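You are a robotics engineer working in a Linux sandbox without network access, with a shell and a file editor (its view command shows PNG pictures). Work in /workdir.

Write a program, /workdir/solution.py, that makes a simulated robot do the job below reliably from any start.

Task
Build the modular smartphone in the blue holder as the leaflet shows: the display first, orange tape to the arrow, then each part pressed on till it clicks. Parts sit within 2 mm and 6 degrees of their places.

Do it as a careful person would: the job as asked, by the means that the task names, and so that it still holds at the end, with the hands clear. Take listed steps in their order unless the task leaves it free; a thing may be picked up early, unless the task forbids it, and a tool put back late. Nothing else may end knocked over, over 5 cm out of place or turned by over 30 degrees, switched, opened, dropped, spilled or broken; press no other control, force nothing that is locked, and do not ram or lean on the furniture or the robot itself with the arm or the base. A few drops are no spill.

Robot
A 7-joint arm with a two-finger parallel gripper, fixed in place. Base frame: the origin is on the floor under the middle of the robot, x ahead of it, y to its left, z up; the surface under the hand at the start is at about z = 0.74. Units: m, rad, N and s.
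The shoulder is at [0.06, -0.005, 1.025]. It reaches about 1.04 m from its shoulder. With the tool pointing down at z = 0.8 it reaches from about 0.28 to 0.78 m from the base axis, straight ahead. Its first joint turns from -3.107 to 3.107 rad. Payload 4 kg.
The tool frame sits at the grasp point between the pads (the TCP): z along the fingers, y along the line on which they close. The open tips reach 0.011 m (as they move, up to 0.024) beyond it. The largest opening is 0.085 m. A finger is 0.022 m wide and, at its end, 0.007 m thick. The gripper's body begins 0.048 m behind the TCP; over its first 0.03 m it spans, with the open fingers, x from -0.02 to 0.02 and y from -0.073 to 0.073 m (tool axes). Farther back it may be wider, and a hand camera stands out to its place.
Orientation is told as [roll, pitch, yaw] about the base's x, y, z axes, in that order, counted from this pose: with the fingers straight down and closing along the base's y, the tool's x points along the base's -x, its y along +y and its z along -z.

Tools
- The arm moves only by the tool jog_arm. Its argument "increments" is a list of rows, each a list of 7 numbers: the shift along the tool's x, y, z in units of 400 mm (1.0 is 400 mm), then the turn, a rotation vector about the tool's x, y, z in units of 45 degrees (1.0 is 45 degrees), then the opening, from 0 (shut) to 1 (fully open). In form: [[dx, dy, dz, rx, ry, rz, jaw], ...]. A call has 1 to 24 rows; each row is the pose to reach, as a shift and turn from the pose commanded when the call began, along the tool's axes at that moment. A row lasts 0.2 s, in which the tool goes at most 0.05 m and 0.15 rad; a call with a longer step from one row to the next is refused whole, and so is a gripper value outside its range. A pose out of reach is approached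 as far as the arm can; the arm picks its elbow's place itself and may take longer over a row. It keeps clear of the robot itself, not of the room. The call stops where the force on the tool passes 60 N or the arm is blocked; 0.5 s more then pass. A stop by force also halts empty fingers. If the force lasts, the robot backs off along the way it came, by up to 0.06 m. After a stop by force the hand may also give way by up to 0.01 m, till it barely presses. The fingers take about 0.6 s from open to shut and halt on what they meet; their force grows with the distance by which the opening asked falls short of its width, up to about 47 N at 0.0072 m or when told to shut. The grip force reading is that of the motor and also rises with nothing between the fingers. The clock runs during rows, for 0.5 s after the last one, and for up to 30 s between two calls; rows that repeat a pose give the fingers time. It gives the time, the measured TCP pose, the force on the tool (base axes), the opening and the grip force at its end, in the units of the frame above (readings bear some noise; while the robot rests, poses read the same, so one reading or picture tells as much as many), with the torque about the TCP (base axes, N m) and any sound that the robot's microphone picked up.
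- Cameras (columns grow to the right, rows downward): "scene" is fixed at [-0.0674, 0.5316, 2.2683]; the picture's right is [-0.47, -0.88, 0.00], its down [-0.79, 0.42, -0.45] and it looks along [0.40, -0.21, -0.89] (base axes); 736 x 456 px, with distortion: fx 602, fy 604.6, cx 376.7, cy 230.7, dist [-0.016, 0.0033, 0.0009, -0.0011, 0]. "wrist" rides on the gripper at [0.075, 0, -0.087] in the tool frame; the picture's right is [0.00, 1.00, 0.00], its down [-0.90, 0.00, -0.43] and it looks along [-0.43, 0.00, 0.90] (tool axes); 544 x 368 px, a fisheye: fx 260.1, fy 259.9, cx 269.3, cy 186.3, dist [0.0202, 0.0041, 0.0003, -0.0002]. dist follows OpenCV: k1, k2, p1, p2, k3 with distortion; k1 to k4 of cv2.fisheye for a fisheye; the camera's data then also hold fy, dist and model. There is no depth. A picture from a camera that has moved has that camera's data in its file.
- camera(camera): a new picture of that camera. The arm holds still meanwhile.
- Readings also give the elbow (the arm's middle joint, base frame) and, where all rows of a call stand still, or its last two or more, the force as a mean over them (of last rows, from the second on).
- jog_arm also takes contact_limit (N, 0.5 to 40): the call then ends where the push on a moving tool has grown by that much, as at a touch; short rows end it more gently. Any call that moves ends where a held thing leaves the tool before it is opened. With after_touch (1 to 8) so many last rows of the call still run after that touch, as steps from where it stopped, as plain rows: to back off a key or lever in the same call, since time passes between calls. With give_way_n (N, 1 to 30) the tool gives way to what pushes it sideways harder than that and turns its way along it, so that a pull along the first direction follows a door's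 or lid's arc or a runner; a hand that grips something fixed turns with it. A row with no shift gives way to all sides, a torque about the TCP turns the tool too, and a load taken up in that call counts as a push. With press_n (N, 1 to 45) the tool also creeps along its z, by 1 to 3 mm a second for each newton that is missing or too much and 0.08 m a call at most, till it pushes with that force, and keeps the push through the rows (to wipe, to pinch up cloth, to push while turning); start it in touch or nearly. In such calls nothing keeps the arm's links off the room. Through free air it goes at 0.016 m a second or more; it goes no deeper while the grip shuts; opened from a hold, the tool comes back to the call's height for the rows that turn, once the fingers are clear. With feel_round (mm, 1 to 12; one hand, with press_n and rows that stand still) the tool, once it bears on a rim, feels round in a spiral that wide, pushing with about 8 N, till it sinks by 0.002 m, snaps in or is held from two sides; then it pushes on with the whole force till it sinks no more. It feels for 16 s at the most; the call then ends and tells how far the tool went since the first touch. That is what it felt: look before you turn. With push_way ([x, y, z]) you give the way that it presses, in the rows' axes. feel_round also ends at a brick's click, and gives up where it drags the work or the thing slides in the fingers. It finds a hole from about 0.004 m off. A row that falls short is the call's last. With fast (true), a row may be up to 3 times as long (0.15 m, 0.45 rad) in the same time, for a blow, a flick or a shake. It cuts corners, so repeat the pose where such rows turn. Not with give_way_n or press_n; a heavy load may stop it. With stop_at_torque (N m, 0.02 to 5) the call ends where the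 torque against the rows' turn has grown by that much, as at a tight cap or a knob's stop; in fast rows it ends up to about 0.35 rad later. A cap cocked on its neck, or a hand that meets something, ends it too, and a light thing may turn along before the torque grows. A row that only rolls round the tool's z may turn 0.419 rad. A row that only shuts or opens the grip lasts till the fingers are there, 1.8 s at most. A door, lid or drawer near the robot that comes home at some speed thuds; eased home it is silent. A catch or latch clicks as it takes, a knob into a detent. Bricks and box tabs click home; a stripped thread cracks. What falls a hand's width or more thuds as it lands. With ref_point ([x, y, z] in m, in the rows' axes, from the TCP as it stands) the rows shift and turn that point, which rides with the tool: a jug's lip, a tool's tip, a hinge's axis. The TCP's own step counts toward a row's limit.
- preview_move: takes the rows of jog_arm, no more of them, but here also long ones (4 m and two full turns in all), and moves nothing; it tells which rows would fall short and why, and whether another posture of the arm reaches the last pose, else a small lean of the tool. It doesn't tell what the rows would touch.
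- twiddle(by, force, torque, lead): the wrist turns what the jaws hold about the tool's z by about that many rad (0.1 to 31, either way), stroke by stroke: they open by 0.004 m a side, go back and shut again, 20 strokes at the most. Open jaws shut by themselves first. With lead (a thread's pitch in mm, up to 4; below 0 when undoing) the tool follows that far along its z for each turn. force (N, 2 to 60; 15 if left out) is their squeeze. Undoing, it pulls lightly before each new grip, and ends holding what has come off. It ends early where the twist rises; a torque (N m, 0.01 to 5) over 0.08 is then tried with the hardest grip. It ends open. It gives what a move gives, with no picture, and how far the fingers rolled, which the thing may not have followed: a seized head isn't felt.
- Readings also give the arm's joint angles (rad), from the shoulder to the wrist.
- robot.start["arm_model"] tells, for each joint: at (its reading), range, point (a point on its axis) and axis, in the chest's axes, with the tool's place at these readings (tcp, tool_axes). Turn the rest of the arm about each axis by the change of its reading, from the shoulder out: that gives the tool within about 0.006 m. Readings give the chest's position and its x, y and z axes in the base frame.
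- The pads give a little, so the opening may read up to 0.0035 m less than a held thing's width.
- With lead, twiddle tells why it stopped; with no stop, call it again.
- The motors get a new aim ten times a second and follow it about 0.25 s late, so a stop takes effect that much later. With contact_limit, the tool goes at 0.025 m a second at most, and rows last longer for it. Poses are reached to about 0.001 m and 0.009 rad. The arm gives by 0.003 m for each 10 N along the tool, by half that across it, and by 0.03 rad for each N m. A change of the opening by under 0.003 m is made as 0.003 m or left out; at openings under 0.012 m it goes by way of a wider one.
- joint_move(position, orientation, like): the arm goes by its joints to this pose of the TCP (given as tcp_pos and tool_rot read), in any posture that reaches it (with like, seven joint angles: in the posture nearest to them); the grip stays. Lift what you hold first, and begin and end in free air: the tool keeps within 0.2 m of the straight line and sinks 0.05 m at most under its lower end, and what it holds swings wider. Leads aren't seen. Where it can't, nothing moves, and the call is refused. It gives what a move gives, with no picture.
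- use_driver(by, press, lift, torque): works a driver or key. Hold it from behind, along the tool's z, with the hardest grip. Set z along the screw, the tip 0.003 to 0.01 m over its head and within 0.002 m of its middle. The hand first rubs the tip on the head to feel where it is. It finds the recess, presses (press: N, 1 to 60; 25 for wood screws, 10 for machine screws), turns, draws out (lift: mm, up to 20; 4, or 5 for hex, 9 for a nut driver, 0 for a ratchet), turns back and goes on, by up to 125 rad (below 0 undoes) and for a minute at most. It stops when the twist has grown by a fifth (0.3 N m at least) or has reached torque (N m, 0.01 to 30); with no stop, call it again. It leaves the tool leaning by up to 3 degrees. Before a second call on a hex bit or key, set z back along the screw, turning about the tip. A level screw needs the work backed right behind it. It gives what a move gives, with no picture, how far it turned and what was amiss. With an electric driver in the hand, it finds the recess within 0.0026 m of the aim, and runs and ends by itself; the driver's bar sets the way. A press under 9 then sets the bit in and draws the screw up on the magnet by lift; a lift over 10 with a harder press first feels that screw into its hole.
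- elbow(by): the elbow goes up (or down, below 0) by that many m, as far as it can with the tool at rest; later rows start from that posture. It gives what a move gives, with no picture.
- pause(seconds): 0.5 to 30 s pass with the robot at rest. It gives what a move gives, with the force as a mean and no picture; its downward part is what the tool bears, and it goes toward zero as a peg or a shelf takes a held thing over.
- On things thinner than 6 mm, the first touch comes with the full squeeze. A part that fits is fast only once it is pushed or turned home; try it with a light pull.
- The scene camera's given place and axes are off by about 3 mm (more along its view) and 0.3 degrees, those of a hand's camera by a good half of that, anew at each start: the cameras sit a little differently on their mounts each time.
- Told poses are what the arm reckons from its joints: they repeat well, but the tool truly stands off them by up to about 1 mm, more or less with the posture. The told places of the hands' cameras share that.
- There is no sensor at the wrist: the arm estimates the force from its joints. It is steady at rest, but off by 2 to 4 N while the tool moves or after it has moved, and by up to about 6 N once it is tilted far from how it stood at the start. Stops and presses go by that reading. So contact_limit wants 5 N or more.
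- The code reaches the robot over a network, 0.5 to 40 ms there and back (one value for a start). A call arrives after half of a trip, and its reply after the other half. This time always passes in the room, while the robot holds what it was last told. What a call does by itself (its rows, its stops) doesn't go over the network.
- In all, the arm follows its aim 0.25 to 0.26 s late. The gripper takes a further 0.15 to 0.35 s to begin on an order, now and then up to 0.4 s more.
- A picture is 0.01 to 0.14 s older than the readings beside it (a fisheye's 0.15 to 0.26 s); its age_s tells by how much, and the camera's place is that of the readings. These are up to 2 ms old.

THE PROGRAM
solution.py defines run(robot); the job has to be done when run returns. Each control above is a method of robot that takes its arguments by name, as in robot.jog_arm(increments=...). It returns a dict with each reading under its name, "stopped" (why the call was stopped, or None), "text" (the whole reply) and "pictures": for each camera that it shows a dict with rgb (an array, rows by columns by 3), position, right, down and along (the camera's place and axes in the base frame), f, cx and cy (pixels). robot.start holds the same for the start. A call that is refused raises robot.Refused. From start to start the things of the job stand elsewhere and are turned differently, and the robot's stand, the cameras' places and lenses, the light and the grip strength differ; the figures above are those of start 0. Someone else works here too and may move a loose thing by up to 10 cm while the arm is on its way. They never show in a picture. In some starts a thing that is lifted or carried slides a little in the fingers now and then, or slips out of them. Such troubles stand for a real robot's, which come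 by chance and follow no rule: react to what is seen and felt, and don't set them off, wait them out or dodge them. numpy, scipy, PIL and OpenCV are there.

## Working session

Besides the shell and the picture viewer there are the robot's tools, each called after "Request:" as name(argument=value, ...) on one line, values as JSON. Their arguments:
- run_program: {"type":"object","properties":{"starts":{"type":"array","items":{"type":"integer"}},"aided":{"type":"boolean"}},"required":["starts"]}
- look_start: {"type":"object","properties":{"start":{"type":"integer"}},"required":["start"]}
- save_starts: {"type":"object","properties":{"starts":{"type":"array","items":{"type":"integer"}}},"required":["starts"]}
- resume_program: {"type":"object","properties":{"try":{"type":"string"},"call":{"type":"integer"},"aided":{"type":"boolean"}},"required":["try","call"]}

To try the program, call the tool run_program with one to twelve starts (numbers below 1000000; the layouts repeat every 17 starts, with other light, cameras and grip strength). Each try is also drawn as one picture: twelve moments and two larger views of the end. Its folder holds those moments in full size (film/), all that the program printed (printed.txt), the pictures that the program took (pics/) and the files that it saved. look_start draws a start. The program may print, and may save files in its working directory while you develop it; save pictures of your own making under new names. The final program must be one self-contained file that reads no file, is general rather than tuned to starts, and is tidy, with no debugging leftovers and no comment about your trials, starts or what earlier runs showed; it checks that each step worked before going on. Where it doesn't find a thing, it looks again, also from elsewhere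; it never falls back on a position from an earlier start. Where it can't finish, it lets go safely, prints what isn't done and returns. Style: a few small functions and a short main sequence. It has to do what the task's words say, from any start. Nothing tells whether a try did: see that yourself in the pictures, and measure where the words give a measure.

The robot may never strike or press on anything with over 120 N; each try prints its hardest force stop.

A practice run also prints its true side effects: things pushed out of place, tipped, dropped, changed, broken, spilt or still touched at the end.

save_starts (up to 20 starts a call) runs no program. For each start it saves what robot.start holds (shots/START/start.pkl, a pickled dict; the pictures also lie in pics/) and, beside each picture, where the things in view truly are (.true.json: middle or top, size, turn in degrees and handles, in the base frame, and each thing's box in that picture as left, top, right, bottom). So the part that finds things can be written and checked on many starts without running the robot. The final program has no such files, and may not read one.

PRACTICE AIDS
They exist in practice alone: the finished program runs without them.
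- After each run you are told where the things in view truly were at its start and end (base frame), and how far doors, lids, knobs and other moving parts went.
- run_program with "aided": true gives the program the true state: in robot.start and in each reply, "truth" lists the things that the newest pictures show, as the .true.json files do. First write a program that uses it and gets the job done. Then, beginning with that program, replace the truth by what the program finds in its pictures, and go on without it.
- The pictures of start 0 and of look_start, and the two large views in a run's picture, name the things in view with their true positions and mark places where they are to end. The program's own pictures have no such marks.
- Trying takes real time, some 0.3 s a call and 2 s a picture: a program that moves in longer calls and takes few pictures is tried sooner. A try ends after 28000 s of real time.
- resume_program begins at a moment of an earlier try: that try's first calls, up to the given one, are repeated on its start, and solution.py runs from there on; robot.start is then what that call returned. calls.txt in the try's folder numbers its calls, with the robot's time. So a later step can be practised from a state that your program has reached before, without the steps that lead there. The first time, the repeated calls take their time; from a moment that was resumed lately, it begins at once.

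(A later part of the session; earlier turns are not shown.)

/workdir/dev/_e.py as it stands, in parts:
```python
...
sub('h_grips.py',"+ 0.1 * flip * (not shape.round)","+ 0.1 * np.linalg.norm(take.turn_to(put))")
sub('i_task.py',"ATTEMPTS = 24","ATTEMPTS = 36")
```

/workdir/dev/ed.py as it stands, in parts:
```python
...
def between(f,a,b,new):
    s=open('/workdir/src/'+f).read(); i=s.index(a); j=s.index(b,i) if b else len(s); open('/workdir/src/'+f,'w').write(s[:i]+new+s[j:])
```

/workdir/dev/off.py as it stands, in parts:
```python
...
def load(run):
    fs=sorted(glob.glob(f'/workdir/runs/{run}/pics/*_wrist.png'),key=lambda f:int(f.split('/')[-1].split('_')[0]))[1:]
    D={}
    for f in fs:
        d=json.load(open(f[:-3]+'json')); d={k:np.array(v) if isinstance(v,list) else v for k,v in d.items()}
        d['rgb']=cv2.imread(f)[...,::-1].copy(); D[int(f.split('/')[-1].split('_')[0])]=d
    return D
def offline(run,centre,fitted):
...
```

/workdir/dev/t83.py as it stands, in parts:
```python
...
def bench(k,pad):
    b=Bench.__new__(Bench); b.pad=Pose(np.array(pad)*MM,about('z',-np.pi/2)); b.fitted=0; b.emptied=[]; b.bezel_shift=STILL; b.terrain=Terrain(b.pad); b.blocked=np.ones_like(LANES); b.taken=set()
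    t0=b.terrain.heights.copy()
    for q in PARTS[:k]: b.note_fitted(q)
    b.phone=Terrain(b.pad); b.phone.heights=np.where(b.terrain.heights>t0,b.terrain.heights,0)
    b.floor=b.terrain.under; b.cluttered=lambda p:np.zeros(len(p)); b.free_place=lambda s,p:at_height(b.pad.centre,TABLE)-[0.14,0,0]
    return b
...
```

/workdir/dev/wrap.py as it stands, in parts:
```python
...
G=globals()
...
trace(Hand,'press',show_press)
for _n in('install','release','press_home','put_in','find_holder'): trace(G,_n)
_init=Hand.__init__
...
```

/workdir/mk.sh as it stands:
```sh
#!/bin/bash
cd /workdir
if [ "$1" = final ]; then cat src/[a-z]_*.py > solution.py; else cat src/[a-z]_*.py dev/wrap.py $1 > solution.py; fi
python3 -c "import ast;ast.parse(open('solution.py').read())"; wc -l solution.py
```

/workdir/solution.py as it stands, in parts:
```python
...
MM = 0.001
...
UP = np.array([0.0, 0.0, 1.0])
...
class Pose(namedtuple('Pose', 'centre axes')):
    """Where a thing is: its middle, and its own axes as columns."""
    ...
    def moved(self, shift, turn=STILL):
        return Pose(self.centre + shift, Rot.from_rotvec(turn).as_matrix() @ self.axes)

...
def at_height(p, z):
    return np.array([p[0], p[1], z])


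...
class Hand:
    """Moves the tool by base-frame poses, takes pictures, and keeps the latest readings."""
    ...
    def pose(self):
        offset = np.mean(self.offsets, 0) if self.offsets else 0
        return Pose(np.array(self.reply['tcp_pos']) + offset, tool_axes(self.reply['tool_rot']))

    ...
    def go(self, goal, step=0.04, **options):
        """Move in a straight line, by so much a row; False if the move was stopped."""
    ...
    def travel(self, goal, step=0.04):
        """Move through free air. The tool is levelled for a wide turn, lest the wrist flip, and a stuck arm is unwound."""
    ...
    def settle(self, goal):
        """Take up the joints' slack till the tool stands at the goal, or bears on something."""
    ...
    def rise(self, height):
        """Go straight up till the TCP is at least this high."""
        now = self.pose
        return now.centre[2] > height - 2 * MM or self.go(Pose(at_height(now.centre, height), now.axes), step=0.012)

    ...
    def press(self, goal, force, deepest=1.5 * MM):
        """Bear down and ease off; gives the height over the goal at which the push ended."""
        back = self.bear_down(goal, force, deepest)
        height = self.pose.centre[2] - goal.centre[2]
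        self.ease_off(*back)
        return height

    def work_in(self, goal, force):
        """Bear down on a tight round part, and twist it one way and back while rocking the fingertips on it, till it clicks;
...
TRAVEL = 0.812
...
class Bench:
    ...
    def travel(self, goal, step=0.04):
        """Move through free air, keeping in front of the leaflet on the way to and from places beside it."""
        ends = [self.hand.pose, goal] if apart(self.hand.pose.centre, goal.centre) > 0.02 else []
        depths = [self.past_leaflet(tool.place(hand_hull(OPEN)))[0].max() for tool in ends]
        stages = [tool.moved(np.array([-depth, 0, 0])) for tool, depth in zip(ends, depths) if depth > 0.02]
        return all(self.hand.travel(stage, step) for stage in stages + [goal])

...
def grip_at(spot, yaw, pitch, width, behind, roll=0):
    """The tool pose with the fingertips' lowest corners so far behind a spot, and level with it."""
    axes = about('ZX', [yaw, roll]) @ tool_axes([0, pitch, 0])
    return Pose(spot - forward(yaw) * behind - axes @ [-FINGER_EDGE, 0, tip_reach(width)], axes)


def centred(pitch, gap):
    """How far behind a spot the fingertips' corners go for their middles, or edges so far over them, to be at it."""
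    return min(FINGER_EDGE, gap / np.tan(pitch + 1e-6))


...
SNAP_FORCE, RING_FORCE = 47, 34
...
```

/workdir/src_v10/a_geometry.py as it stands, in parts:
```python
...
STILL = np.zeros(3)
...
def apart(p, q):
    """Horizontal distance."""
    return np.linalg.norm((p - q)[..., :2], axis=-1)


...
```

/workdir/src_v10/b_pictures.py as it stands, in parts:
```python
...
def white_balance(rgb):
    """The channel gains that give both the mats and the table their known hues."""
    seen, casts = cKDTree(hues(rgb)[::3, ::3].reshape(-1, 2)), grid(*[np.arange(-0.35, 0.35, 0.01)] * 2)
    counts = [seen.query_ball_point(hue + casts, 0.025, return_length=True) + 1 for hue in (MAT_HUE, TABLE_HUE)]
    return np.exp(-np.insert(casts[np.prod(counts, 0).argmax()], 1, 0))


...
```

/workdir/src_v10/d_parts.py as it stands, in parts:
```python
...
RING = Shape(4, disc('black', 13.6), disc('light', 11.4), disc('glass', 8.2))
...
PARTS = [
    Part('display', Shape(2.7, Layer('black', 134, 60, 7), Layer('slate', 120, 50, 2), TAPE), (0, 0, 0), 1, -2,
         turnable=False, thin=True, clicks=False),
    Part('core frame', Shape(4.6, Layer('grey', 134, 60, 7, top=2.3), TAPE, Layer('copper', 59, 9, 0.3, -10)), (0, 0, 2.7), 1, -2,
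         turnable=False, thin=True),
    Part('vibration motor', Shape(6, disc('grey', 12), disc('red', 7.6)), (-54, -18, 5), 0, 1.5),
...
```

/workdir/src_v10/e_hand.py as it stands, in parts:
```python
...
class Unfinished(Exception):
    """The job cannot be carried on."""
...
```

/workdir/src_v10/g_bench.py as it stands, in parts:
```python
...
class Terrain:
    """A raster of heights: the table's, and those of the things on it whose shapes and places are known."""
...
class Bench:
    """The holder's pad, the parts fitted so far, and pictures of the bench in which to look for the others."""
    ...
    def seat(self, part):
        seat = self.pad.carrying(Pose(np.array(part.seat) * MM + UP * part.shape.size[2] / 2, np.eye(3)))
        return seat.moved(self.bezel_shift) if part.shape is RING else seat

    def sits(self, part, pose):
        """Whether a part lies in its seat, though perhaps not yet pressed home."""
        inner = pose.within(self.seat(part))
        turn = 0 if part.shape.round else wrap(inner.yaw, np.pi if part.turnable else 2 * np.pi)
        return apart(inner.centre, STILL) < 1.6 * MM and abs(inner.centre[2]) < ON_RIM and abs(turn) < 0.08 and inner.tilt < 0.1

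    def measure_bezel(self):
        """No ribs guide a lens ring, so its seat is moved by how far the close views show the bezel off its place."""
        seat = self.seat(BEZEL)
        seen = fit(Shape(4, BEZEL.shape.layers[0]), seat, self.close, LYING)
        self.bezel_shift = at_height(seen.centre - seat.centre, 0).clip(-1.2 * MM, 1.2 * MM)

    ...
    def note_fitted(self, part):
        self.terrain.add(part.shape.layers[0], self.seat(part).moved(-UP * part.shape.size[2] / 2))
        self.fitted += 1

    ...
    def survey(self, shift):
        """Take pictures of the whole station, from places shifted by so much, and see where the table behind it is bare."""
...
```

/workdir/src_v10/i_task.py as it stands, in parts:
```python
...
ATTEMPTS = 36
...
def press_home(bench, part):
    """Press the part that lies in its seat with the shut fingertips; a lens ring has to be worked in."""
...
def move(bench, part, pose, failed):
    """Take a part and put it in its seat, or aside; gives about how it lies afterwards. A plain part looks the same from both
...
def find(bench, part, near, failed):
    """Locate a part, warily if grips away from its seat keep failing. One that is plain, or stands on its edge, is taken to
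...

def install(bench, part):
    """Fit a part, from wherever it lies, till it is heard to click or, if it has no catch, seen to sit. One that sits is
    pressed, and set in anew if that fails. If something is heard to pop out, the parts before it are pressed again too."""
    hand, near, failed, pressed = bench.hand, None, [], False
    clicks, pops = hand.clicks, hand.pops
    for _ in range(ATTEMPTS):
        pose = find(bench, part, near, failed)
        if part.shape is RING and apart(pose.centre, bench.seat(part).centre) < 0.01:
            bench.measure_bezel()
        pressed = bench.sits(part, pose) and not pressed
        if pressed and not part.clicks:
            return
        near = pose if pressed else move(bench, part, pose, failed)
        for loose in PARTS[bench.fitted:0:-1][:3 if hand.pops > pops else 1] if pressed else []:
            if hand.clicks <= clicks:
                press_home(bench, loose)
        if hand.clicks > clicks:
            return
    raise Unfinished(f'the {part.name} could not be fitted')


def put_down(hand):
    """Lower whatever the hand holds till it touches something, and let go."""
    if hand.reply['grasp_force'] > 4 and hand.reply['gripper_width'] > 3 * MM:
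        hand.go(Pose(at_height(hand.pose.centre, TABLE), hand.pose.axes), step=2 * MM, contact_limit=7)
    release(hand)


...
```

```bash
cd /workdir && cat > dev/exp_pop.py <<'EOF'


def run(robot):
    np.set_printoptions(suppress=True, precision=1)
    hand = Hand(robot); hand.opening = 0
    note = hand.note
    def loud(reply):
        if 'tcp_pos' in reply and (reply.get('heard') or reply.get('stopped') or reply['wrist_force'][2] > 20): print('  ', np.array(reply['tcp_pos'])*1e3, reply['wrist_force'], reply.get('heard') or '', reply.get('stopped') or '')
        return note(reply)
    hand.note = loud
    ring = Pose(at_height(hand.pose.centre, 0.8010), hand.pose.axes)
    def over(goal):
        hand.rise(TRAVEL)
        hand.travel(Pose(at_height(goal.centre, TRAVEL), goal.axes))
        hand.go(goal.moved(UP * 0.01), step=0.01)
        hand.settle(goal.moved(UP * 0.007))
    shell = grip_at(np.array([0.685, 0.1955, 0.770]), np.pi, 0, 0, centred(0, 0.2 * MM))
    print('shell'); over(shell); hand.press(shell, 50, deepest=3 * MM)
    print('ring'); over(ring); hand.press(ring, 6); hand.work_in(ring, RING_FORCE)
    print('shell'); over(shell); hand.press(shell, 50, deepest=3 * MM)
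    hand.rise(TRAVEL)
    print('snaps', hand.snaps, 'pops', hand.pops)
EOF
cat src/[a-z]_*.py dev/exp_pop.py > solution.py
```

```text
(no output)
```

Request:
resume_program(try="068_start204", call=897, aided=true)

```text
start 204: the program ran to its end; ended at 1208 s after 82 calls; force stops 0; side effects: none; picture: runs/071_start204/film.png
truly, at the start (base frame, m): display module middle [0.536, 0.43, 0.753], turned -88.0 degrees; core frame middle [0.631, 0.434, 0.754], turned -88.0 degrees; speaker module middle [0.6, 0.082, 0.755], turned -90.0 degrees; charging port module middle [0.6, 0.03, 0.755], turned -90.0 degrees; vibration motor middle [0.601, -0.022, 0.755], turned -90.0 degrees; module bracket middle [0.776, -0.072, 0.754], turned -90.0 degrees; logic board middle [0.541, 0.316, 0.753], turned -88.0 degrees; processor shield middle [0.601, -0.074, 0.754], turned -90.0 degrees; sim holder middle [0.655, 0.031, 0.754], turned -90.0 degrees; wide camera middle [0.656, -0.021, 0.754], turned -90.0 degrees; zoom camera middle [0.656, -0.074, 0.754], turned -90.0 degrees; earpiece module middle [0.71, 0.083, 0.754], turned -90.0 degrees; slim battery middle [0.636, 0.32, 0.755], turned -88.0 degrees; charging coil middle [0.731, 0.324, 0.754], turned -88.0 degrees; teal back shell middle [0.726, 0.437, 0.755], turned -88.0 degrees; camera bezel middle [0.776, 0.005, 0.754], turned -90.0 degrees
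truly, at the end (base frame, m): display module middle [0.685, 0.195, 0.757], turned -90.0 degrees; core frame middle [0.685, 0.195, 0.761], turned -90.0 degrees; zoom camera middle [0.686, 0.14, 0.766], turned -90.0 degrees; teal back shell middle [0.685, 0.195, 0.766], turned -90.0 degrees; camera bezel middle [0.694, 0.14, 0.773], turned -90.0 degrees; lens ring middle [0.702, 0.14, 0.776], turned -2.0 degrees; module parts board middle [0.696, 0.004, 0.748], turned -90.0 degrees; housing parts board middle [0.633, 0.394, 0.749], turned -88.0 degrees; phone leaflet middle [0.938, 0.194, 0.873], turned -90.0 degrees; teal thumb cap middle [0.69, 0.595, 0.751], turned -90.0 degrees; pink game button middle [0.635, 0.595, 0.753], turned -90.0 degrees; direction pad middle [0.58, 0.595, 0.753], turned -90.0 degrees
shell
   [685.4 195.8 793.6] [0.0, -2.2, 24.9]  
   [685.4 195.8 793.7] [-1.4, -3.4, 31.2]  
   [685.4 195.9 793.6] [-0.2, -2.6, 35.8]  
   [685.3 195.8 793.6] [-0.1, -3.2, 39.0]  
   [685.3 195.8 793.6] [0.2, -2.8, 41.3]  
   [685.3 195.9 793.5] [0.9, -1.9, 43.8]  
   [685.1 196.5 794. ] [-2.2, -1.4, 2.1]  stopped in row 2: the arm was blocked; the commanded pose is now the measured one
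ring
   [702.4 139.7 801.6] [-0.5, -0.6, 22.9]  
   [702.3 139.7 801.5] [-0.9, -0.4, 26.5]  
   [702.2 139.7 801.4] [0.3, -0.8, 28.7]  
   [702.3 139.6 801.4] [1.4, -0.3, 30.4]  
   [702.3 139.7 801.4] [0.1, -0.7, 33.2] pop 
   [702.3 139.6 801.4] [0.7, -0.3, 34.3]  
   [702.2 139.7 801.4] [0.2, -1.2, 37.0]  
   [702.5 139.7 801.3] [1.3, -1.2, 35.6]  
   [702.4 139.5 800.8] [2.0, -0.2, 34.7] snap 
   [702.4 140.2 801. ] [-2.3, -0.7, 20.5]  
   [702.4 140.1 801. ] [-1.8, -0.4, 22.7]  
   [702.4 140.1 801. ] [-2.2, -0.5, 24.4]  
   [702.4 140.2 800.9] [-0.2, -0.8, 26.1]  
   [702.5 140.2 800.9] [-0.7, -1.0, 27.4]  
shell
   [685.5 195.7 793.6] [-0.3, 0.1, 21.0] snap 
   [685.5 195.7 793.6] [-0.2, 0.0, 21.1]  
snaps 2 pops 1
```

```bash
cd /workdir && ls runs/*/trace.txt | wc -l; for f in $(grep -l " pop" runs/*/trace.txt); do echo "### $f"; grep -n " pop\| snap \|^==" $f | grep -B2 -A3 " pop" | cut -c1-120 | head -14; done 2>/dev/null | tail -150
```

```text
133
### runs/031_start32/trace.txt
170:== first lens ring #992 t=1158
241:     #1398 install/put_in/press t=1638  snap [552.8 -10.9 796.9] [1.0, 0.1, 26.5]
242:     #1399 install/put_in/press t=1639  pop [552.3 -11.  798.3] [0.4, 1.3, 2.8]
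244:== second lens ring #1401 t=1641
### runs/031_start34/trace.txt
66:== logic board #383 t=482
74:     #439 put_in/press_home/press t=542  snap [684.9 151.9 787.1] [1.5, -2.7, 32.4]
75:     #440 put_in/press_home/press t=543  pop [684.4 152.9 788.5] [-1.2, -2.6, 2.7]
77:== SIM holder #441 t=544
92:     #531 install/put_in/press t=669  snap [667.4 165.2 788.2] [0.3, -1.6, 12.1]
94:== radio shield #534 t=673
### runs/031_start37/trace.txt
54:== logic board #348 t=417
62:     #400 put_in/press_home/press t=476  snap [584.6  52.2 788.2] [-1.7, -1.0, 37.3]
64:     #402 install/put_in/press_home t=478  pop [584.6  52.4 811.5] [-1.7, -1.0, -0.2]
65:== SIM holder #402 t=478
72:     #437 install/put_in/press t=526  snap [568.   65.2 788.1] [-1.3, 0.1, 17.3]
74:== radio shield #440 t=530
--
89:== processor shield #526 t=618
95:     #565 install/put_in/press t=671  snap [599.1  65.3 787.8] [-0.9, -0.4, 22.2]
96:     #566 install/put_in/press t=672  pop [599.   65.5 788.5] [-0.4, -1.3, 0.8]
98:== earpiece #568 t=675
104:     #608 install/put_in/press t=724  snap [568.1  39.7 788.5] [-1.1, -0.1, 12.9]
106:== zoom camera #611 t=727
### runs/038_start53/trace.txt
21:     #176 put_in/press_home/press t=225  snap [685.2  45.8 784.3] [-1.6, 1.4, 33.9]
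23:== vibration motor #179 t=229
29:     #229 install/put_in/press t=282  pop [667.5  99.4 786.1] [-2.5, 0.5, 51.7]
30:     #230 install/put_in/press t=284  snap [667.2  99.2 786.4] [1.4, 0.0, 1.4]
35:     #255 install/press_home/press t=320  snap [667.8  98.7 791.2] [2.4, 0.2, 9.6]
37:== charging port #258 t=324
### runs/040_start53/trace.txt
11:     #43  t=1229  snap [703.1  -9.5 797.6] [1.0, -2.2, 22.5]
32:     #70  t=1264  pop [704.1  -9.3 803.6] [10.1, -2.0, 1.8]
35:     #84  t=1277  pop [703.6 -10.  797.5] [23.9, -0.6, 12.1]
37:     #85  t=1279  snap [702.3  -9.7 797.5] [18.4, -1.4, 22.5]
### runs/046_start54/trace.txt
85:== processor shield #500 t=621
91:     #545 install/put_in/press t=676  snap [600.7  65.3 787.7] [-0.4, -1.5, 25.0]
92:     #547 install/put_in/press t=678  pop [600.7  65.1 788.3] [-0.1, -1.9, 2.6]
96:     #573 install/press_home/press t=706  snap [600.3  64.6 791.7] [0.6, -2.5, 10.9]
98:== earpiece #576 t=710
104:     #615 install/put_in/press t=758  snap [569.5  39.4 787.6] [-0.4, -2.1, 14.0]
### runs/050_start58/trace.txt
115:== battery #647 t=780
129:     #725 install/put_in/press t=876  snap [585.7 153.9 784.4] [-2.2, -0.3, 40.2]
130:     #727 install/put_in/press t=879  pop [585.9 153.3 785. ] [0.1, 0.0, 0.7]
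135:     #754 install/press_home/press t=911  snap [585.3 154.5 791.9] [-1.6, 1.1, 11.8]
136:     #756 install/press_home/press t=913  pop [585.  154.7 792.3] [-0.3, 1.3, 4.1]
148:     #846 install/put_in/press t=1006  snap [585.3 154.7 786.9] [-1.0, -0.4, 15.2]
150:== charging coil #850 t=1012
157:     #890 install/put_in/press t=1058  snap [585.5 156.9 785.5] [-1.1, 2.5, 23.5]
### runs/050_start59/trace.txt
95:== processor shield #557 t=684
101:     #607 install/put_in/press t=740  snap [599.3  65.3 787.5] [-0.4, 1.9, 27.6]
102:     #609 install/put_in/press t=743  pop [599.4  65.3 788.1] [1.4, 1.6, 4.6]
105:     #631 install/press_home/press t=767  snap [599.7  65.  791.7] [1.1, 0.4, 6.9]
107:== earpiece #634 t=770
113:     #672 install/put_in/press t=816  snap [569.   39.5 788.1] [0.1, -0.1, 9.9]
### runs/050_start61/trace.txt
118:== battery #697 t=827
124:     #736 install/put_in/press t=869  snap [685.4 154.7 784.4] [-2.8, -0.5, 22.5]
125:     #738 install/put_in/press t=872  pop [685.2 155.  785.4] [0.6, 2.0, 2.4]
130:     #768 install/press_home/press t=906  snap [685.3 154.8 791.2] [-0.4, 0.9, 11.3]
132:== charging coil #771 t=909
139:     #803 install/put_in/press t=951  snap [685.3 152.  788.2] [0.1, 3.1, 16.0]
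### runs/051_start72/trace.txt
47:     #315 install/press_home/press t=485  snap [634.8 144.5 784. ] [-1.9, 1.1, 30.2]
49:== module bracket #318 t=489
93:     #504 install/inspect t=806  pop [639.6 142.3 838.7] [2.5, 30.2, 20.6]
### runs/052_start71/trace.txt
51:== logic board #315 t=417
77:     #462 put_in/press_home/press t=592  snap [585.1  52.3 787.4] [-2.5, 1.0, 30.8]
78:     #464 put_in/press_home/press t=594  pop [584.9  52.3 787.5] [-2.0, -1.6, 2.7]
80:     #465 install/put_in/press_home t=595  snap [585.4  52.6 811.6] [0.2, 0.1, -0.5]
81:== battery #465 t=595
103:     #587 install/put_in/press t=752  snap [585.1 104.4 784.4] [-3.1, 1.0, 21.0]
### runs/054_start84/trace.txt
183:== earpiece #1025 t=1336
202:     #1122 install/put_in/press t=1462  snap [568.8 140.  788. ] [0.2, 0.2, 14.4]
204:     #1125 install/put_in/release t=1466  pop [568.7 139.9 787.9] [1.5, 0.2, 0.2]
207:     #1155 install/press_home/press t=1496  snap [568.8 139.5 792.2] [-3.2, -0.8, 13.9]
209:== zoom camera #1158 t=1500
244:     #1355 install/put_in/press t=1766  snap [590.6 139.9 789.2] [-0.5, 0.1, 15.9]
### runs/055_start80/trace.txt
141:== processor shield #826 t=1055
153:     #889 install/put_in/press t=1139  snap [700.9 164.8 787.6] [-2.4, -2.6, 14.8]
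154:     #891 install/put_in/press t=1142  pop [701.3 164.7 788.6] [-2.4, -0.4, 3.4]
158:     #917 install/press_home/press t=1171  snap [700.1 164.4 791.4] [-2.4, -1.2, 14.1]
160:== earpiece #920 t=1174
### runs/056_start100/trace.txt
56:== logic board #371 t=468
67:     #430 install/press_home/press t=537  snap [535.3   3.  787. ] [0.4, -0.2, 20.8]
68:     #432 install/press_home/press t=540  pop [535.    2.5 787.2] [1.6, -0.1, 2.2]
70:     #433 install/press_home t=541  snap [535.6   2.4 812.2] [0.9, 2.1, -1.9]
71:== SIM holder #433 t=541
78:     #474 install/put_in/press t=592  snap [518.1  15.3 787.1] [-2.2, -0.5, 18.4]
### runs/060_start126/trace.txt
81:== processor shield #500 t=621
87:     #543 install/put_in/press t=676  snap [601.1 115.5 787.7] [-0.7, -0.2, 19.4]
88:     #545 install/put_in/press t=678  pop [601.  115.6 788.4] [0.1, 1.3, 1.9]
92:     #575 install/press_home/press t=709  snap [600.6 115.5 791.8] [0.8, 0.9, 10.3]
94:== earpiece #578 t=713
100:     #611 install/put_in/press t=762  snap [569.2  89.7 788.3] [-1.7, 0.8, 6.2]
### runs/060_start127/trace.txt
119:== battery #692 t=870
125:     #727 install/put_in/press t=911  snap [585.5 105.2 784.3] [-0.9, 0.3, 21.9]
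126:     #729 install/put_in/press t=914  pop [585.3 105.7 785.3] [0.8, 1.4, 3.8]
131:     #761 install/press_home/press t=949  snap [585.4 104.7 790.9] [-2.0, 1.5, 21.8]
133:== charging coil #764 t=953
139:     #795 install/put_in/press t=993  snap [585.1 107.4 785.3] [-0.3, 2.1, 18.6]
### runs/062_start126/trace.txt
43:     #299 install/put_in/press t=358  snap [583.3 198.7 787.3] [0.0, 0.8, 13.7]
45:== speaker #303 t=364
73:     #466 install/carry t=574  pop [425.2 182.4 775.2] [0.9, 1.3, -0.2]
### runs/069_start204/trace.txt
104:== wide camera #616 t=763
110:     #653 install/put_in/press t=802  snap [704.  139.5 787.4] [-0.5, 0.4, 13.2]
111:     #655 install/put_in/press t=805  pop [703.7 139.6 787.7] [0.2, 0.5, -0.2]
115:     #685 install/press_home/press t=836  snap [702.4 139.5 791.4] [-0.6, 1.4, 10.4]
117:== battery #688 t=839
123:     #719 install/put_in/press t=880  snap [684.9 205.  784.8] [-0.4, 0.6, 17.2]
```

```bash
cd /workdir && ls -lt dev | head -30; cat dev/off.py; cat dev/ed.py
```

```text
total 86508
-rw-r--r-- 1 agent agent     1097 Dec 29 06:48 exp_pop.py
-rw-r--r-- 1 agent agent      967 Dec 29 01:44 t100.py
-rw-r--r-- 1 agent agent     1234 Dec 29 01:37 t99.py
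-rw-r--r-- 1 agent agent      597 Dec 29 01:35 t98.py
-rw-r--r-- 1 agent agent      870 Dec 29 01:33 t97.py
-rw-r--r-- 1 agent agent     1662 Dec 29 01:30 t96.py
-rw-r--r-- 1 agent agent      977 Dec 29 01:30 t95.py
-rw-r--r-- 1 agent agent      391 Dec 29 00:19 t94.py
-rw-r--r-- 1 agent agent      903 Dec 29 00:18 t93.py
-rw-r--r-- 1 agent agent     1276 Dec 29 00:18 off.py
-rw-r--r-- 1 agent agent      715 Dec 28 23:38 t92.py
-rw-r--r-- 1 agent agent      732 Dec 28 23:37 t91.py
-rw-r--r-- 1 agent agent     1135 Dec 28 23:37 t90.py
-rw-r--r-- 1 agent agent     1408 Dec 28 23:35 sheet_final.py
-rw-r--r-- 1 agent agent     2960 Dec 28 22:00 t83.py
-rw-r--r-- 1 agent agent     1162 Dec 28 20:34 flip.py
-rw-r--r-- 1 agent agent   579791 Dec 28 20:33 v1.png
-rw-r--r-- 1 agent agent      704 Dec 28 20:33 t82.py
-rw-r--r-- 1 agent agent     1224 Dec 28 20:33 t81.py
-rw-r--r-- 1 agent agent     1791 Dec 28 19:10 t80.py
-rw-r--r-- 1 agent agent     6029 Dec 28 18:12 wrap.py
-rw-r--r-- 1 agent agent     1929 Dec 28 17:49 _res.py
-rw-r--r-- 1 agent agent     1158 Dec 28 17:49 body.py
-rw-r--r-- 1 agent agent      874 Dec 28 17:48 t76.py
-rw-r--r-- 1 agent agent      807 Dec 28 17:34 t75.py
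-rw-r--r-- 1 agent agent      198 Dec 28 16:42 rings.py
-rw-r--r-- 1 agent agent      594 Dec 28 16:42 _e.py
-rw-r--r-- 1 agent agent     1083 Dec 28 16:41 t74.py
-rw-r--r-- 1 agent agent      621 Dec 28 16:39 t73.py
# offline bench from a final-build run's saved pictures
import glob,json,cv2,numpy as np,types
exec(''.join(open(f).read() for f in sorted(glob.glob('/workdir/src/[a-z]_*.py'))))
def load(run):
    fs=sorted(glob.glob(f'/workdir/runs/{run}/pics/*_wrist.png'),key=lambda f:int(f.split('/')[-1].split('_')[0]))[1:]
    D={}
    for f in fs:
        d=json.load(open(f[:-3]+'json')); d={k:np.array(v) if isinstance(v,list) else v for k,v in d.items()}
        d['rgb']=cv2.imread(f)[...,::-1].copy(); D[int(f.split('/')[-1].split('_')[0])]=d
    return D
def offline(run,centre,fitted):
    D=load(run); ns=list(D); gains=white_balance(D[ns[0]]['rgb']); hand=types.SimpleNamespace(mount=np.zeros(6))
    P=[Picture(D[n],hand.mount,gains,OPEN) for n in ns[1:10]]
    h=fit_mount(hand,Pose(np.array([*centre,0.748]),about('z',-np.pi/2)),P,None); h=fit_mount(hand,h,P,0.748)
    b=Bench.__new__(Bench); b.hand=hand; b.fitted=0; b.taken=set(); b.close=[]; b.emptied=[]; b.bezel_shift=STILL
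    b.pad=h.moved(UP*8*MM); b.terrain=Terrain(b.pad)
    def pic(n):
        p=Picture(D[n],hand.mount,gains,OPEN); p.holder=p.cover(b.pad.place(HOLDER_HULL)); return p
    b.pictures=[pic(n) for n in ns[10:21]]; b.map_lanes()
    for q in PARTS[:fitted]: b.note_fitted(q)
    return b,pic,ns
def sub(f,a,b):
    s=open('/workdir/src/'+f).read(); assert s.count(a)==1,(f,a,s.count(a)); open('/workdir/src/'+f,'w').write(s.replace(a,b))
def between(f,a,b,new):
    s=open('/workdir/src/'+f).read(); i=s.index(a); j=s.index(b,i) if b else len(s); open('/workdir/src/'+f,'w').write(s[:i]+new+s[j:])
```

```bash
cd /workdir && export OMP_NUM_THREADS=1 && python3 - <<'EOF'
import sys; sys.path.insert(0,'dev')
from ed import *
between('i_task.py','def install(bench, part):','def put_down(hand):','''def mend(bench, clicks):
    """Press what may have popped out, till so many parts are in: the two parts fitted last, and before and after them the
    phone's middle, as a push on its end can lever it open. False if a click is still missing."""
    fitted = PARTS[1:bench.fitted][::-1]
    middle = [part for part in fitted if abs(part.seat[0]) < 15][:1]
    for part in middle + fitted[:2] + middle:
        if bench.hand.clicks < clicks:
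            press_home(bench, part)
    return bench.hand.clicks >= clicks


def install(bench, part):
    """Fit a part, from wherever it lies, till it is heard to click or, if it has no catch, seen to sit. One that sits is
    pressed, and set in anew if that fails; but whatever has been heard to pop out is pressed back first."""
    hand, near, failed, pressed = bench.hand, None, [], False
    wanted, mended = hand.clicks + 1, hand.pops
    for _ in range(ATTEMPTS):
        pose = find(bench, part, near, failed)
        if part.shape is RING and apart(pose.centre, bench.seat(part).centre) < 0.01:
            bench.measure_bezel()
        pressed = bench.sits(part, pose) and not pressed
        if pressed and not part.clicks:
            return
        near = pose if pressed else move(bench, part, pose, failed)
        if pressed:
            press_home(bench, part)
            if mend(bench, min(hand.snaps - mended, wanted)):
                mended = hand.pops
        if hand.clicks >= wanted:
            return
    raise Unfinished(f'the {part.name} could not be fitted')


''')
EOF
diff -r src src_v10; sed -n 120,290p src/g_bench.py; cat dev/_res.py
```

```text
diff -r src/i_task.py src_v10/i_task.py
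128,138d127
< def mend(bench, clicks):
<     """Press what may have popped out, till so many parts are in: the two parts fitted last, and before and after them the
<     phone's middle, as a push on its end can lever it open. False if a click is still missing."""
<     fitted = PARTS[1:bench.fitted][::-1]
<     middle = [part for part in fitted if abs(part.seat[0]) < 15][:1]
<     for part in middle + fitted[:2] + middle:
<         if bench.hand.clicks < clicks:
<             press_home(bench, part)
<     return bench.hand.clicks >= clicks
< 
< 
141c130
<     pressed, and set in anew if that fails; but whatever has been heard to pop out is pressed back first."""
---
>     pressed, and set in anew if that fails. If something is heard to pop out, the parts before it are pressed again too."""
143c132
<     wanted, mended = hand.clicks + 1, hand.pops
---
>     clicks, pops = hand.clicks, hand.pops
152,156c141,144
<         if pressed:
<             press_home(bench, part)
<             if mend(bench, min(hand.snaps - mended, wanted)):
<                 mended = hand.pops
<         if hand.clicks >= wanted:
---
>         for loose in PARTS[bench.fitted:0:-1][:3 if hand.pops > pops else 1] if pressed else []:
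>             if hand.clicks <= clicks:
>                 press_home(bench, loose)
>         if hand.clicks > clicks:

    def risk(self, tool, opening):
        """0 if the arm reaches a pose with the hand clear of the leaflet and over the things on the bench, else more."""
        hull = tool.place(hand_hull(opening))
        low = np.where(self.on_holder(hull, 0.025), 0.028, 0.003) + self.pad.centre[2] - hull[:, 2]
        return strain(tool) + 30 * np.prod(self.past_leaflet(hull), 0).max() + 200 * max(0, *low[4:])

    def travel(self, goal, step=0.04):
        """Move through free air, keeping in front of the leaflet on the way to and from places beside it."""
        ends = [self.hand.pose, goal] if apart(self.hand.pose.centre, goal.centre) > 0.02 else []
        depths = [self.past_leaflet(tool.place(hand_hull(OPEN)))[0].max() for tool in ends]
        stages = [tool.moved(np.array([-depth, 0, 0])) for tool, depth in zip(ends, depths) if depth > 0.02]
        return all(self.hand.travel(stage, step) for stage in stages + [goal])

    def look_from(self, tool):
        self.hand.rise(TRAVEL)
        self.hand.opening = OPEN
        if self.hand.reply['joint angles'][5] < 0.1:
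            self.hand.unwind()
        self.travel(tool)
        picture = self.hand.look()
        picture.holder = picture.cover(self.pad.place(HOLDER_HULL))
        return picture

    def survey(self, shift):
        """Take pictures of the whole station, from places shifted by so much, and see where the table behind it is bare."""
        sideways = np.array([0.3, 0.15, 0, -0.15, -0.3]) + shift
        stations = [(-0.2, y, 0.3) for y in sideways] + [(-0.03, sideways[-1], 0.9)] + [(-0.03, y, 0.4) for y in sideways[::-1]]
        self.emptied = []
        self.pictures = [self.look_from(viewpoint(at_height(self.pad.centre + [x - abs(shift) / 2, y, 0], 0.87), np.pi, pitch))
                         for x, y, pitch in stations]
        self.map_lanes()

    def map_lanes(self):
        strips = at_height(self.pad.centre, TABLE) + grid(np.arange(0.17, 0.27, 0.005), LANES, [0])
        bare = np.max([picture.bare_table(strips).reshape(len(LANES), -1).mean(1) for picture in self.pictures], 0)
        self.blocked = np.convolve(bare < 0.9, np.ones(5), 'same')

    def close_views(self, p, span):
        """Pictures of a thing of this span at p: from the middle, and from each side, where it glares less, unless the
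        leaflet hides it from there."""
        side = np.copysign([0, 0.085, 0], self.hand.pose.centre[1] - p[1])
        pictures = []
        for aside in (side, -side, STILL):
            views = [(0.3 * pitch + 4 * back, Pose(at_height(p + aside - [np.sin(pitch) * 0.05 + back, 0, 0], TRAVEL + span / 7),
                                                   tool_axes([0, pitch, np.pi])))
                     for pitch, back in grid(np.arange(0, 0.8, 0.05), np.arange(0, 0.2, 0.02))]
            tool = min(views, key=lambda view: view[0] + self.risk(view[1], OPEN))[1]
            if aside is STILL or not self.behind_leaflet(np.linspace(tool.place(CAMERA_AT), p, 20)).any():
                pictures.insert(0, self.look_from(tool))
        return pictures

    def guesses(self, part, pictures, rests, holder_too):
        """Where these pictures seem to show a part, best first."""
        pitch = part.shape.pitch
        places = self.pad.centre + grid(np.arange(*STATION_X, pitch), np.arange(*STATION_Y, pitch), [0])
        places[:, 2] = np.maximum(self.terrain.under(places) + 3 * MM, MAT + 3 * MM * (part.shape is not RING))
        places = places[~self.behind_leaflet(places) & (holder_too | ~self.on_holder(places, 3 * MM))]
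        if part.shape is RING:
            found = [(mark, place) for mark, place in zip(ring_marks(pictures, places), places) if mark > 0.3]
        else:
            found = [(mark, pose.centre) for picture in pictures
                     for mark, pose in search(part.shape, [picture], places[apart(places, picture.eye) < 0.22], rests)]
        seen = [] if holder_too else list(self.emptied)
        for mark, place in sorted(found, key=lambda entry: -entry[0]):
            if mark > 0.3 and all(apart(place, other) > 0.015 for other in seen):
                seen.append(place)
                yield place

    def inspect(self, part, p, reach, near):
        """Look closely for a part within reach of p; gives its mark, 0 if it is another part, and its pose.
        Lying in its seat, or on a stand if it hasn't been handled, counts for it."""
        shape, seat = part.shape, self.seat(part)
        self.close = self.close_views(p, shape.size.max())
        places = self.grounds(p, reach + shape.size.max() / 4, shape.pitch / (1.5 if shape.round else 1))
        mark, pose, expected = 0, None, False
        for rests, freedom, turns, weight in shape.postures(near):
            if mark > (0.35 if expected else min(SURE, 0.85 * weight)):
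                continue
            found = sorted(search(shape, self.close, places, rests, freedom, turns),
                           key=lambda at: -at[0] * self.solidity(shape, at[1]))
            found = [seen for _, seen in found if not self.is_fitted(seen)][:1]
            if weight == 1 and part.clicks and apart(p, seat.centre) < 3 * MM:
                found.append(seat.moved(UP * MM))
            for own, seen in (polish(shape, seen, self.close, freedom) for seen in found):
                own *= weight * self.solidity(shape, seen)
                if own > mark:
                    mark, pose, expected = own, seen, weight == 1 and (
                        self.sits(part, seen) or not near and self.on_stand(part, seen))
        if not pose or self.is_fitted(pose) or (mark < SURE or pose.tilt > 0.1) and self.rival_mark(part, pose) > mark:
            return 0, None
        return mark + 0.08 * expected, pose

    def solidity(self, shape, pose):
        """Less than 1 for a pose on the holder whose upper side doesn't stand out over what has been fitted there,
        and for one in which a tiny part could not rest."""
        spots = pose.place(shape.spots[shape.spots[:, 3:6] @ pose.axes[2] > 0.55, :3])
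        proud = np.percentile(spots[:, 2] - self.terrain.under(spots), 25)
        share = np.clip(0.7 + proud / (3 * MM), 0.5, 1) if self.on_holder(pose.centre, 0) else 1
        return share if shape.size.max() > 0.02 or self.can_rest(shape, pose) else min(share, 0.7)

    def can_rest(self, shape, pose):
        """Whether a pose isn't sunk in the terrain, and is held up by it on all sides or lies flat where a loose thing
        may bear it."""
        hull = pose.place(shape.sides)
        gaps = hull[:, 2] - np.array([self.floor(hull + nudge) for nudge in grid([-1, 0, 1], [-1, 0, 1], [0]) * 1.5 * MM])
        props = (hull[gaps.min(0) < 2.5 * MM] - pose.centre) @ COMPASS.T
        borne = np.abs(pose.axes[2]).max() > 0.97 and hull[:, 2].min() < LOOSE_TOP
        return gaps.max(0).min() > -3 * MM and (borne or props.max(0, initial=-1).min() > -1.5 * MM)

    def is_fitted(self, pose):
        """Whether this is where one of the small parts has been fitted."""
        return any(np.linalg.norm(pose.centre - self.seat(part).centre) < 3 * MM for part in PARTS[2:self.fitted])

    def rival_mark(self, part, pose):
        """The best mark that another loose part, standing upright, gets at this place in the close views. A lens ring has no
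        stand, and from above it resembles a camera module; its black wall tells it from one."""
        marks = [0]
        for shape in {other.shape for other in PARTS[self.fitted:]} - {part.shape}:
            places = area(at_height(pose.centre, STAND), shape.size.max() / 2, shape.pitch)
            if shape is RING and not self.on_holder(pose.centre, 0):
                places = self.grounds(pose.centre, 0.012, shape.pitch / 1.5)
            for mark, rival in search(shape, self.close, places, UPRIGHT)[:1]:
                if (np.abs(pose.within(rival).centre) < shape.size / 2 + [0, 0, 4 * MM]).all():
                    marks.append(mark * (1.4 * (wall_likeness(shape, rival, self.close) > 0.3) if shape is RING else 1))
        return max(marks)

    def leads(self, part, near, least):
        """Ever wider searches for a part, each as the places at which to look closely, how far round them, and the least mark."""
        if near is None:
            yield self.guesses(part, self.pictures, UPRIGHT, False), 0.02, least
            yield self.guesses(part, self.pictures, part.shape.rests, False), 0.02, least
        else:
            yield [near.centre], 0.04, least
            yield self.guesses(part, self.close, part.shape.rests, True), 0.02, least
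        for shift, share in ((0.04, 1), (-0.04, 0.9), (0, 0.8)):
            self.survey(shift)
            yield self.guesses(part, self.pictures, part.shape.rests, True), 0.02, share * POSSIBLE

    def locate(self, part, near, wary):
        """The pose of a part, measured in close views; near is about how it was let go, if it has been handled.
        When wary, a doubtful find is taken only once a new survey has shown nothing better."""
        best, pose = 0, None
        for places, reach, least in self.leads(part, near, SURE if wary else POSSIBLE):
            for p in islice(places, 5):
                mark, seen = self.inspect(part, p, reach, near)
                strayed = seen and not near and part.shape is not RING and not self.on_stand(part, seen)
                if mark > (SURE if wary or strayed else LIKELY) and apart(seen.centre, p) < 0.025:
                    return seen
                if mark > best:
                    best, pose = mark, seen
            if best > least:
                best, pose = self.inspect(part, pose.centre, 0.01, near)
                if best > least:
                    return pose
        raise Unfinished(f'the {part.name} was not found')

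    def free_place(self, shape, pose):
        """A place on the table in front of the holder with room for a thing and the fingers, away from where it lies now."""
        middle = at_height(self.pad.centre, TABLE) - [0.11, 0, 0]
        picture, table = min(self.pictures, key=lambda picture: apart(picture.eye, middle)), area(middle, 0.16, 2 * MM)
        things = np.vstack([table[~picture.bare_table(table)], area(at_height(pose.centre, TABLE), 5 * MM, 2 * MM)])
        places = area(middle, 0.075, 5 * MM)
        room = np.minimum(cKDTree(things).query(places, 6)[0][:, -1], max(shape.size.max() / 2, 0.035) + 0.015)
        return places[np.argmax(room - 0.1 * apart(places, middle))]



def restore(robot):
    hand=Hand(robot); hand.mount=np.array([-0.000493739162955808, 0.0005874894773137548, 0.0026379741727628365, -0.005466024532319063, -0.0012157041940111428, 0.0015943086795291595]); hand.gains=np.array([0.9999999999999997, 1.0, 0.9900498337491677]); hand.offsets=[np.array([0.00024152073518694052, -0.0008453804260308682, 3.145706426854343e-05])]*30; hand.opening=0.0
    b=Bench.__new__(Bench); b.hand=hand; b.close=[]; b.emptied=[]; b.pictures=[]; b.blocked=np.ones_like(LANES); b.bezel_shift=STILL
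    b.pad=Pose(np.array([585.4, 144.1, 755.6])*MM,about('z',np.radians(-90.0))); k=[p.name for p in PARTS].index('first lens ring')
    b.fitted=0; b.taken=set(); b.terrain=Terrain(b.pad)
    for q in PARTS[:k]: b.note_fitted(q)
    return hand,b
VAR={'end':None}
_right=rightings
def rightings(bench,part,pose,across):
    for cost,way,end in _right(bench,part,pose,across):
        yield cost,way,(np.radians(VAR['end']) if pose.axes[2,2]<-0.8 else end)
def _run(robot):
    hand,b=restore(robot); part=PARTS[-2]; ST['part']='lens ring'
    robot.camera(camera='scene')
    b.pictures=[b.look_from(viewpoint(at_height(b.pad.centre+[-0.2,0,0],0.87),np.pi,0.3))]
    near=Pose(np.array([0.516,0.1046,0.742]),np.eye(3)); res=[]
    def truth(p):
        T=[t for t in ST['truth'] if t['name']=='lens ring']
        return min(T,key=lambda t:apart(np.array(t['centre']),p)) if T else None
    prev=None
    for k in range(34):
        ST['n0']=ST['n']
        pose=find(b,part,near,[])
        t=truth(pose.centre)
        if prev: res.append('%s->%s(%.0f)'%(prev,t['tilt'] if t else '?',apart(pose.centre,near.centre)*1e3))
        VAR['end']=(-33,-47,-26)[k%3]
        if pose.tilt<0.5: pose=Pose(pose.centre,about('x',np.pi))
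        F=[]; near=move(b,part,pose,F)
        prev='%s:%s%s'%(VAR['end'] if pose.tilt>2.5 else 'edge',t['tilt'] if t else '?','!' if F else '')
    print(' '.join(sorted(res)))
```

```bash
cd /workdir && export OMP_NUM_THREADS=1 && python3 - <<'EOF'
exec(open('dev/off.py').read())
b,pic,ns=offline('068_start204',(0.685,0.195),17)
print(b.pad.centre,b.pad.yaw,b.hand.mount)
D=load('068_start204'); gains=white_balance(D[list(D)[0]]['rgb'])
open('dev/_res204.py','w').write(f'''

def _run(robot):
    hand=Hand(robot); hand.mount=np.array({b.hand.mount.tolist()}); hand.gains=np.array({np.array(gains).tolist()}); hand.opening=0.0
    b=Bench.__new__(Bench); b.hand=hand; b.close=[]; b.emptied=[]; b.pictures=[]; b.blocked=np.array({b.blocked.tolist()}); b.bezel_shift=STILL
    b.pad=Pose(np.array({b.pad.centre.tolist()}),np.array({b.pad.axes.tolist()}))
    b.fitted=0; b.taken=set(); b.terrain=Terrain(b.pad)
    for q in PARTS[:17]: b.note_fitted(q)
    _find=find
    def first(bench,part,near,failed):
        return _find(bench,part,near or bench.seat(part),failed)
    G['find']=first
    install(b,PARTS[17]); b.note_fitted(PARTS[17])
    G['find']=_find
    b.survey(0)
    install(b,PARTS[18]); b.note_fitted(PARTS[18])
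    put_down(hand); hand.rise(0.9)
''')
EOF
sed -i "s/for _n in('install','release','press_home','put_in','find_holder')/for _n in('install','release','press_home','put_in','find_holder','mend')/" dev/wrap.py; ./mk.sh dev/_res204.py
```

```text
[0.68471926 0.19530142 0.75599799] -1.5710682287041613 [ 6.52253064e-04 -1.05118048e-03  2.61138873e-03 -6.84052469e-05
 -1.94611496e-03 -5.07032192e-03]
1571 solution.py
```

Request:
resume_program(try="068_start204", call=897, aided=true)

```text
start 204: the program ran to its end; ended at 4080 s after 2155 calls; force stops 1, the hardest at 60 N; side effects: none; picture: runs/072_start204/film.png
truly, at the start (base frame, m): display module middle [0.536, 0.43, 0.753], turned -88.0 degrees; core frame middle [0.631, 0.434, 0.754], turned -88.0 degrees; speaker module middle [0.6, 0.082, 0.755], turned -90.0 degrees; charging port module middle [0.6, 0.03, 0.755], turned -90.0 degrees; vibration motor middle [0.601, -0.022, 0.755], turned -90.0 degrees; module bracket middle [0.776, -0.072, 0.754], turned -90.0 degrees; logic board middle [0.541, 0.316, 0.753], turned -88.0 degrees; processor shield middle [0.601, -0.074, 0.754], turned -90.0 degrees; sim holder middle [0.655, 0.031, 0.754], turned -90.0 degrees; wide camera middle [0.656, -0.021, 0.754], turned -90.0 degrees; zoom camera middle [0.656, -0.074, 0.754], turned -90.0 degrees; earpiece module middle [0.71, 0.083, 0.754], turned -90.0 degrees; slim battery middle [0.636, 0.32, 0.755], turned -88.0 degrees; charging coil middle [0.731, 0.324, 0.754], turned -88.0 degrees; teal back shell middle [0.726, 0.437, 0.755], turned -88.0 degrees; camera bezel middle [0.776, 0.005, 0.754], turned -90.0 degrees
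truly, at the end (base frame, m): display module middle [0.678, 0.195, 0.76], turned -90.0 degrees; core frame middle [0.67, 0.211, 0.764], turned -177.0 degrees; teal back shell middle [0.67, 0.211, 0.77], turned -177.0 degrees; camera bezel middle [0.616, 0.199, 0.781], turned -177.0 degrees; lens ring middle [0.617, 0.191, 0.784], turned 9.0 degrees; lens ring middle [0.616, 0.207, 0.784], turned 73.0 degrees; module parts board middle [0.696, 0.004, 0.748], turned -90.0 degrees; spares board middle [0.66, -0.275, 0.749], turned -90.0 degrees; cracked display middle [0.56, -0.335, 0.754], turned -90.0 degrees; phone leaflet middle [0.938, 0.194, 0.873], turned -90.0 degrees; housing parts board middle [0.633, 0.394, 0.749], turned -88.0 degrees
EXC obot.pause(seconds=0.5))
              ~~~~~~~~~~~~~~~~^^^^^^^^^^^^^
  File "solution.py", line 1482, in call
    if ST['n']>5000 or ST['n']-ST.get('n0',0)>(2000 if 'ring' in str(ST['part']) else CAP): ST['n0']=ST['n']; raise RuntimeError('cap')
                                                                                                              ^^^^^^^^^^^^^^^^^^^^^^^^^
RuntimeError: cap

EXC , in call
    if ST['n']>5000 or ST['n']-ST.get('n0',0)>(2000 if 'ring' in str(ST['part']) else CAP): ST['n0']=ST['n']; raise RuntimeError('cap')
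                                                                                                              ^^^^^^^^^^^^^^^^^^^^^^^^^
RuntimeError: cap

calls 2155 snaps 4 pops 3 last second lens ring real 4556 cpu 263
```

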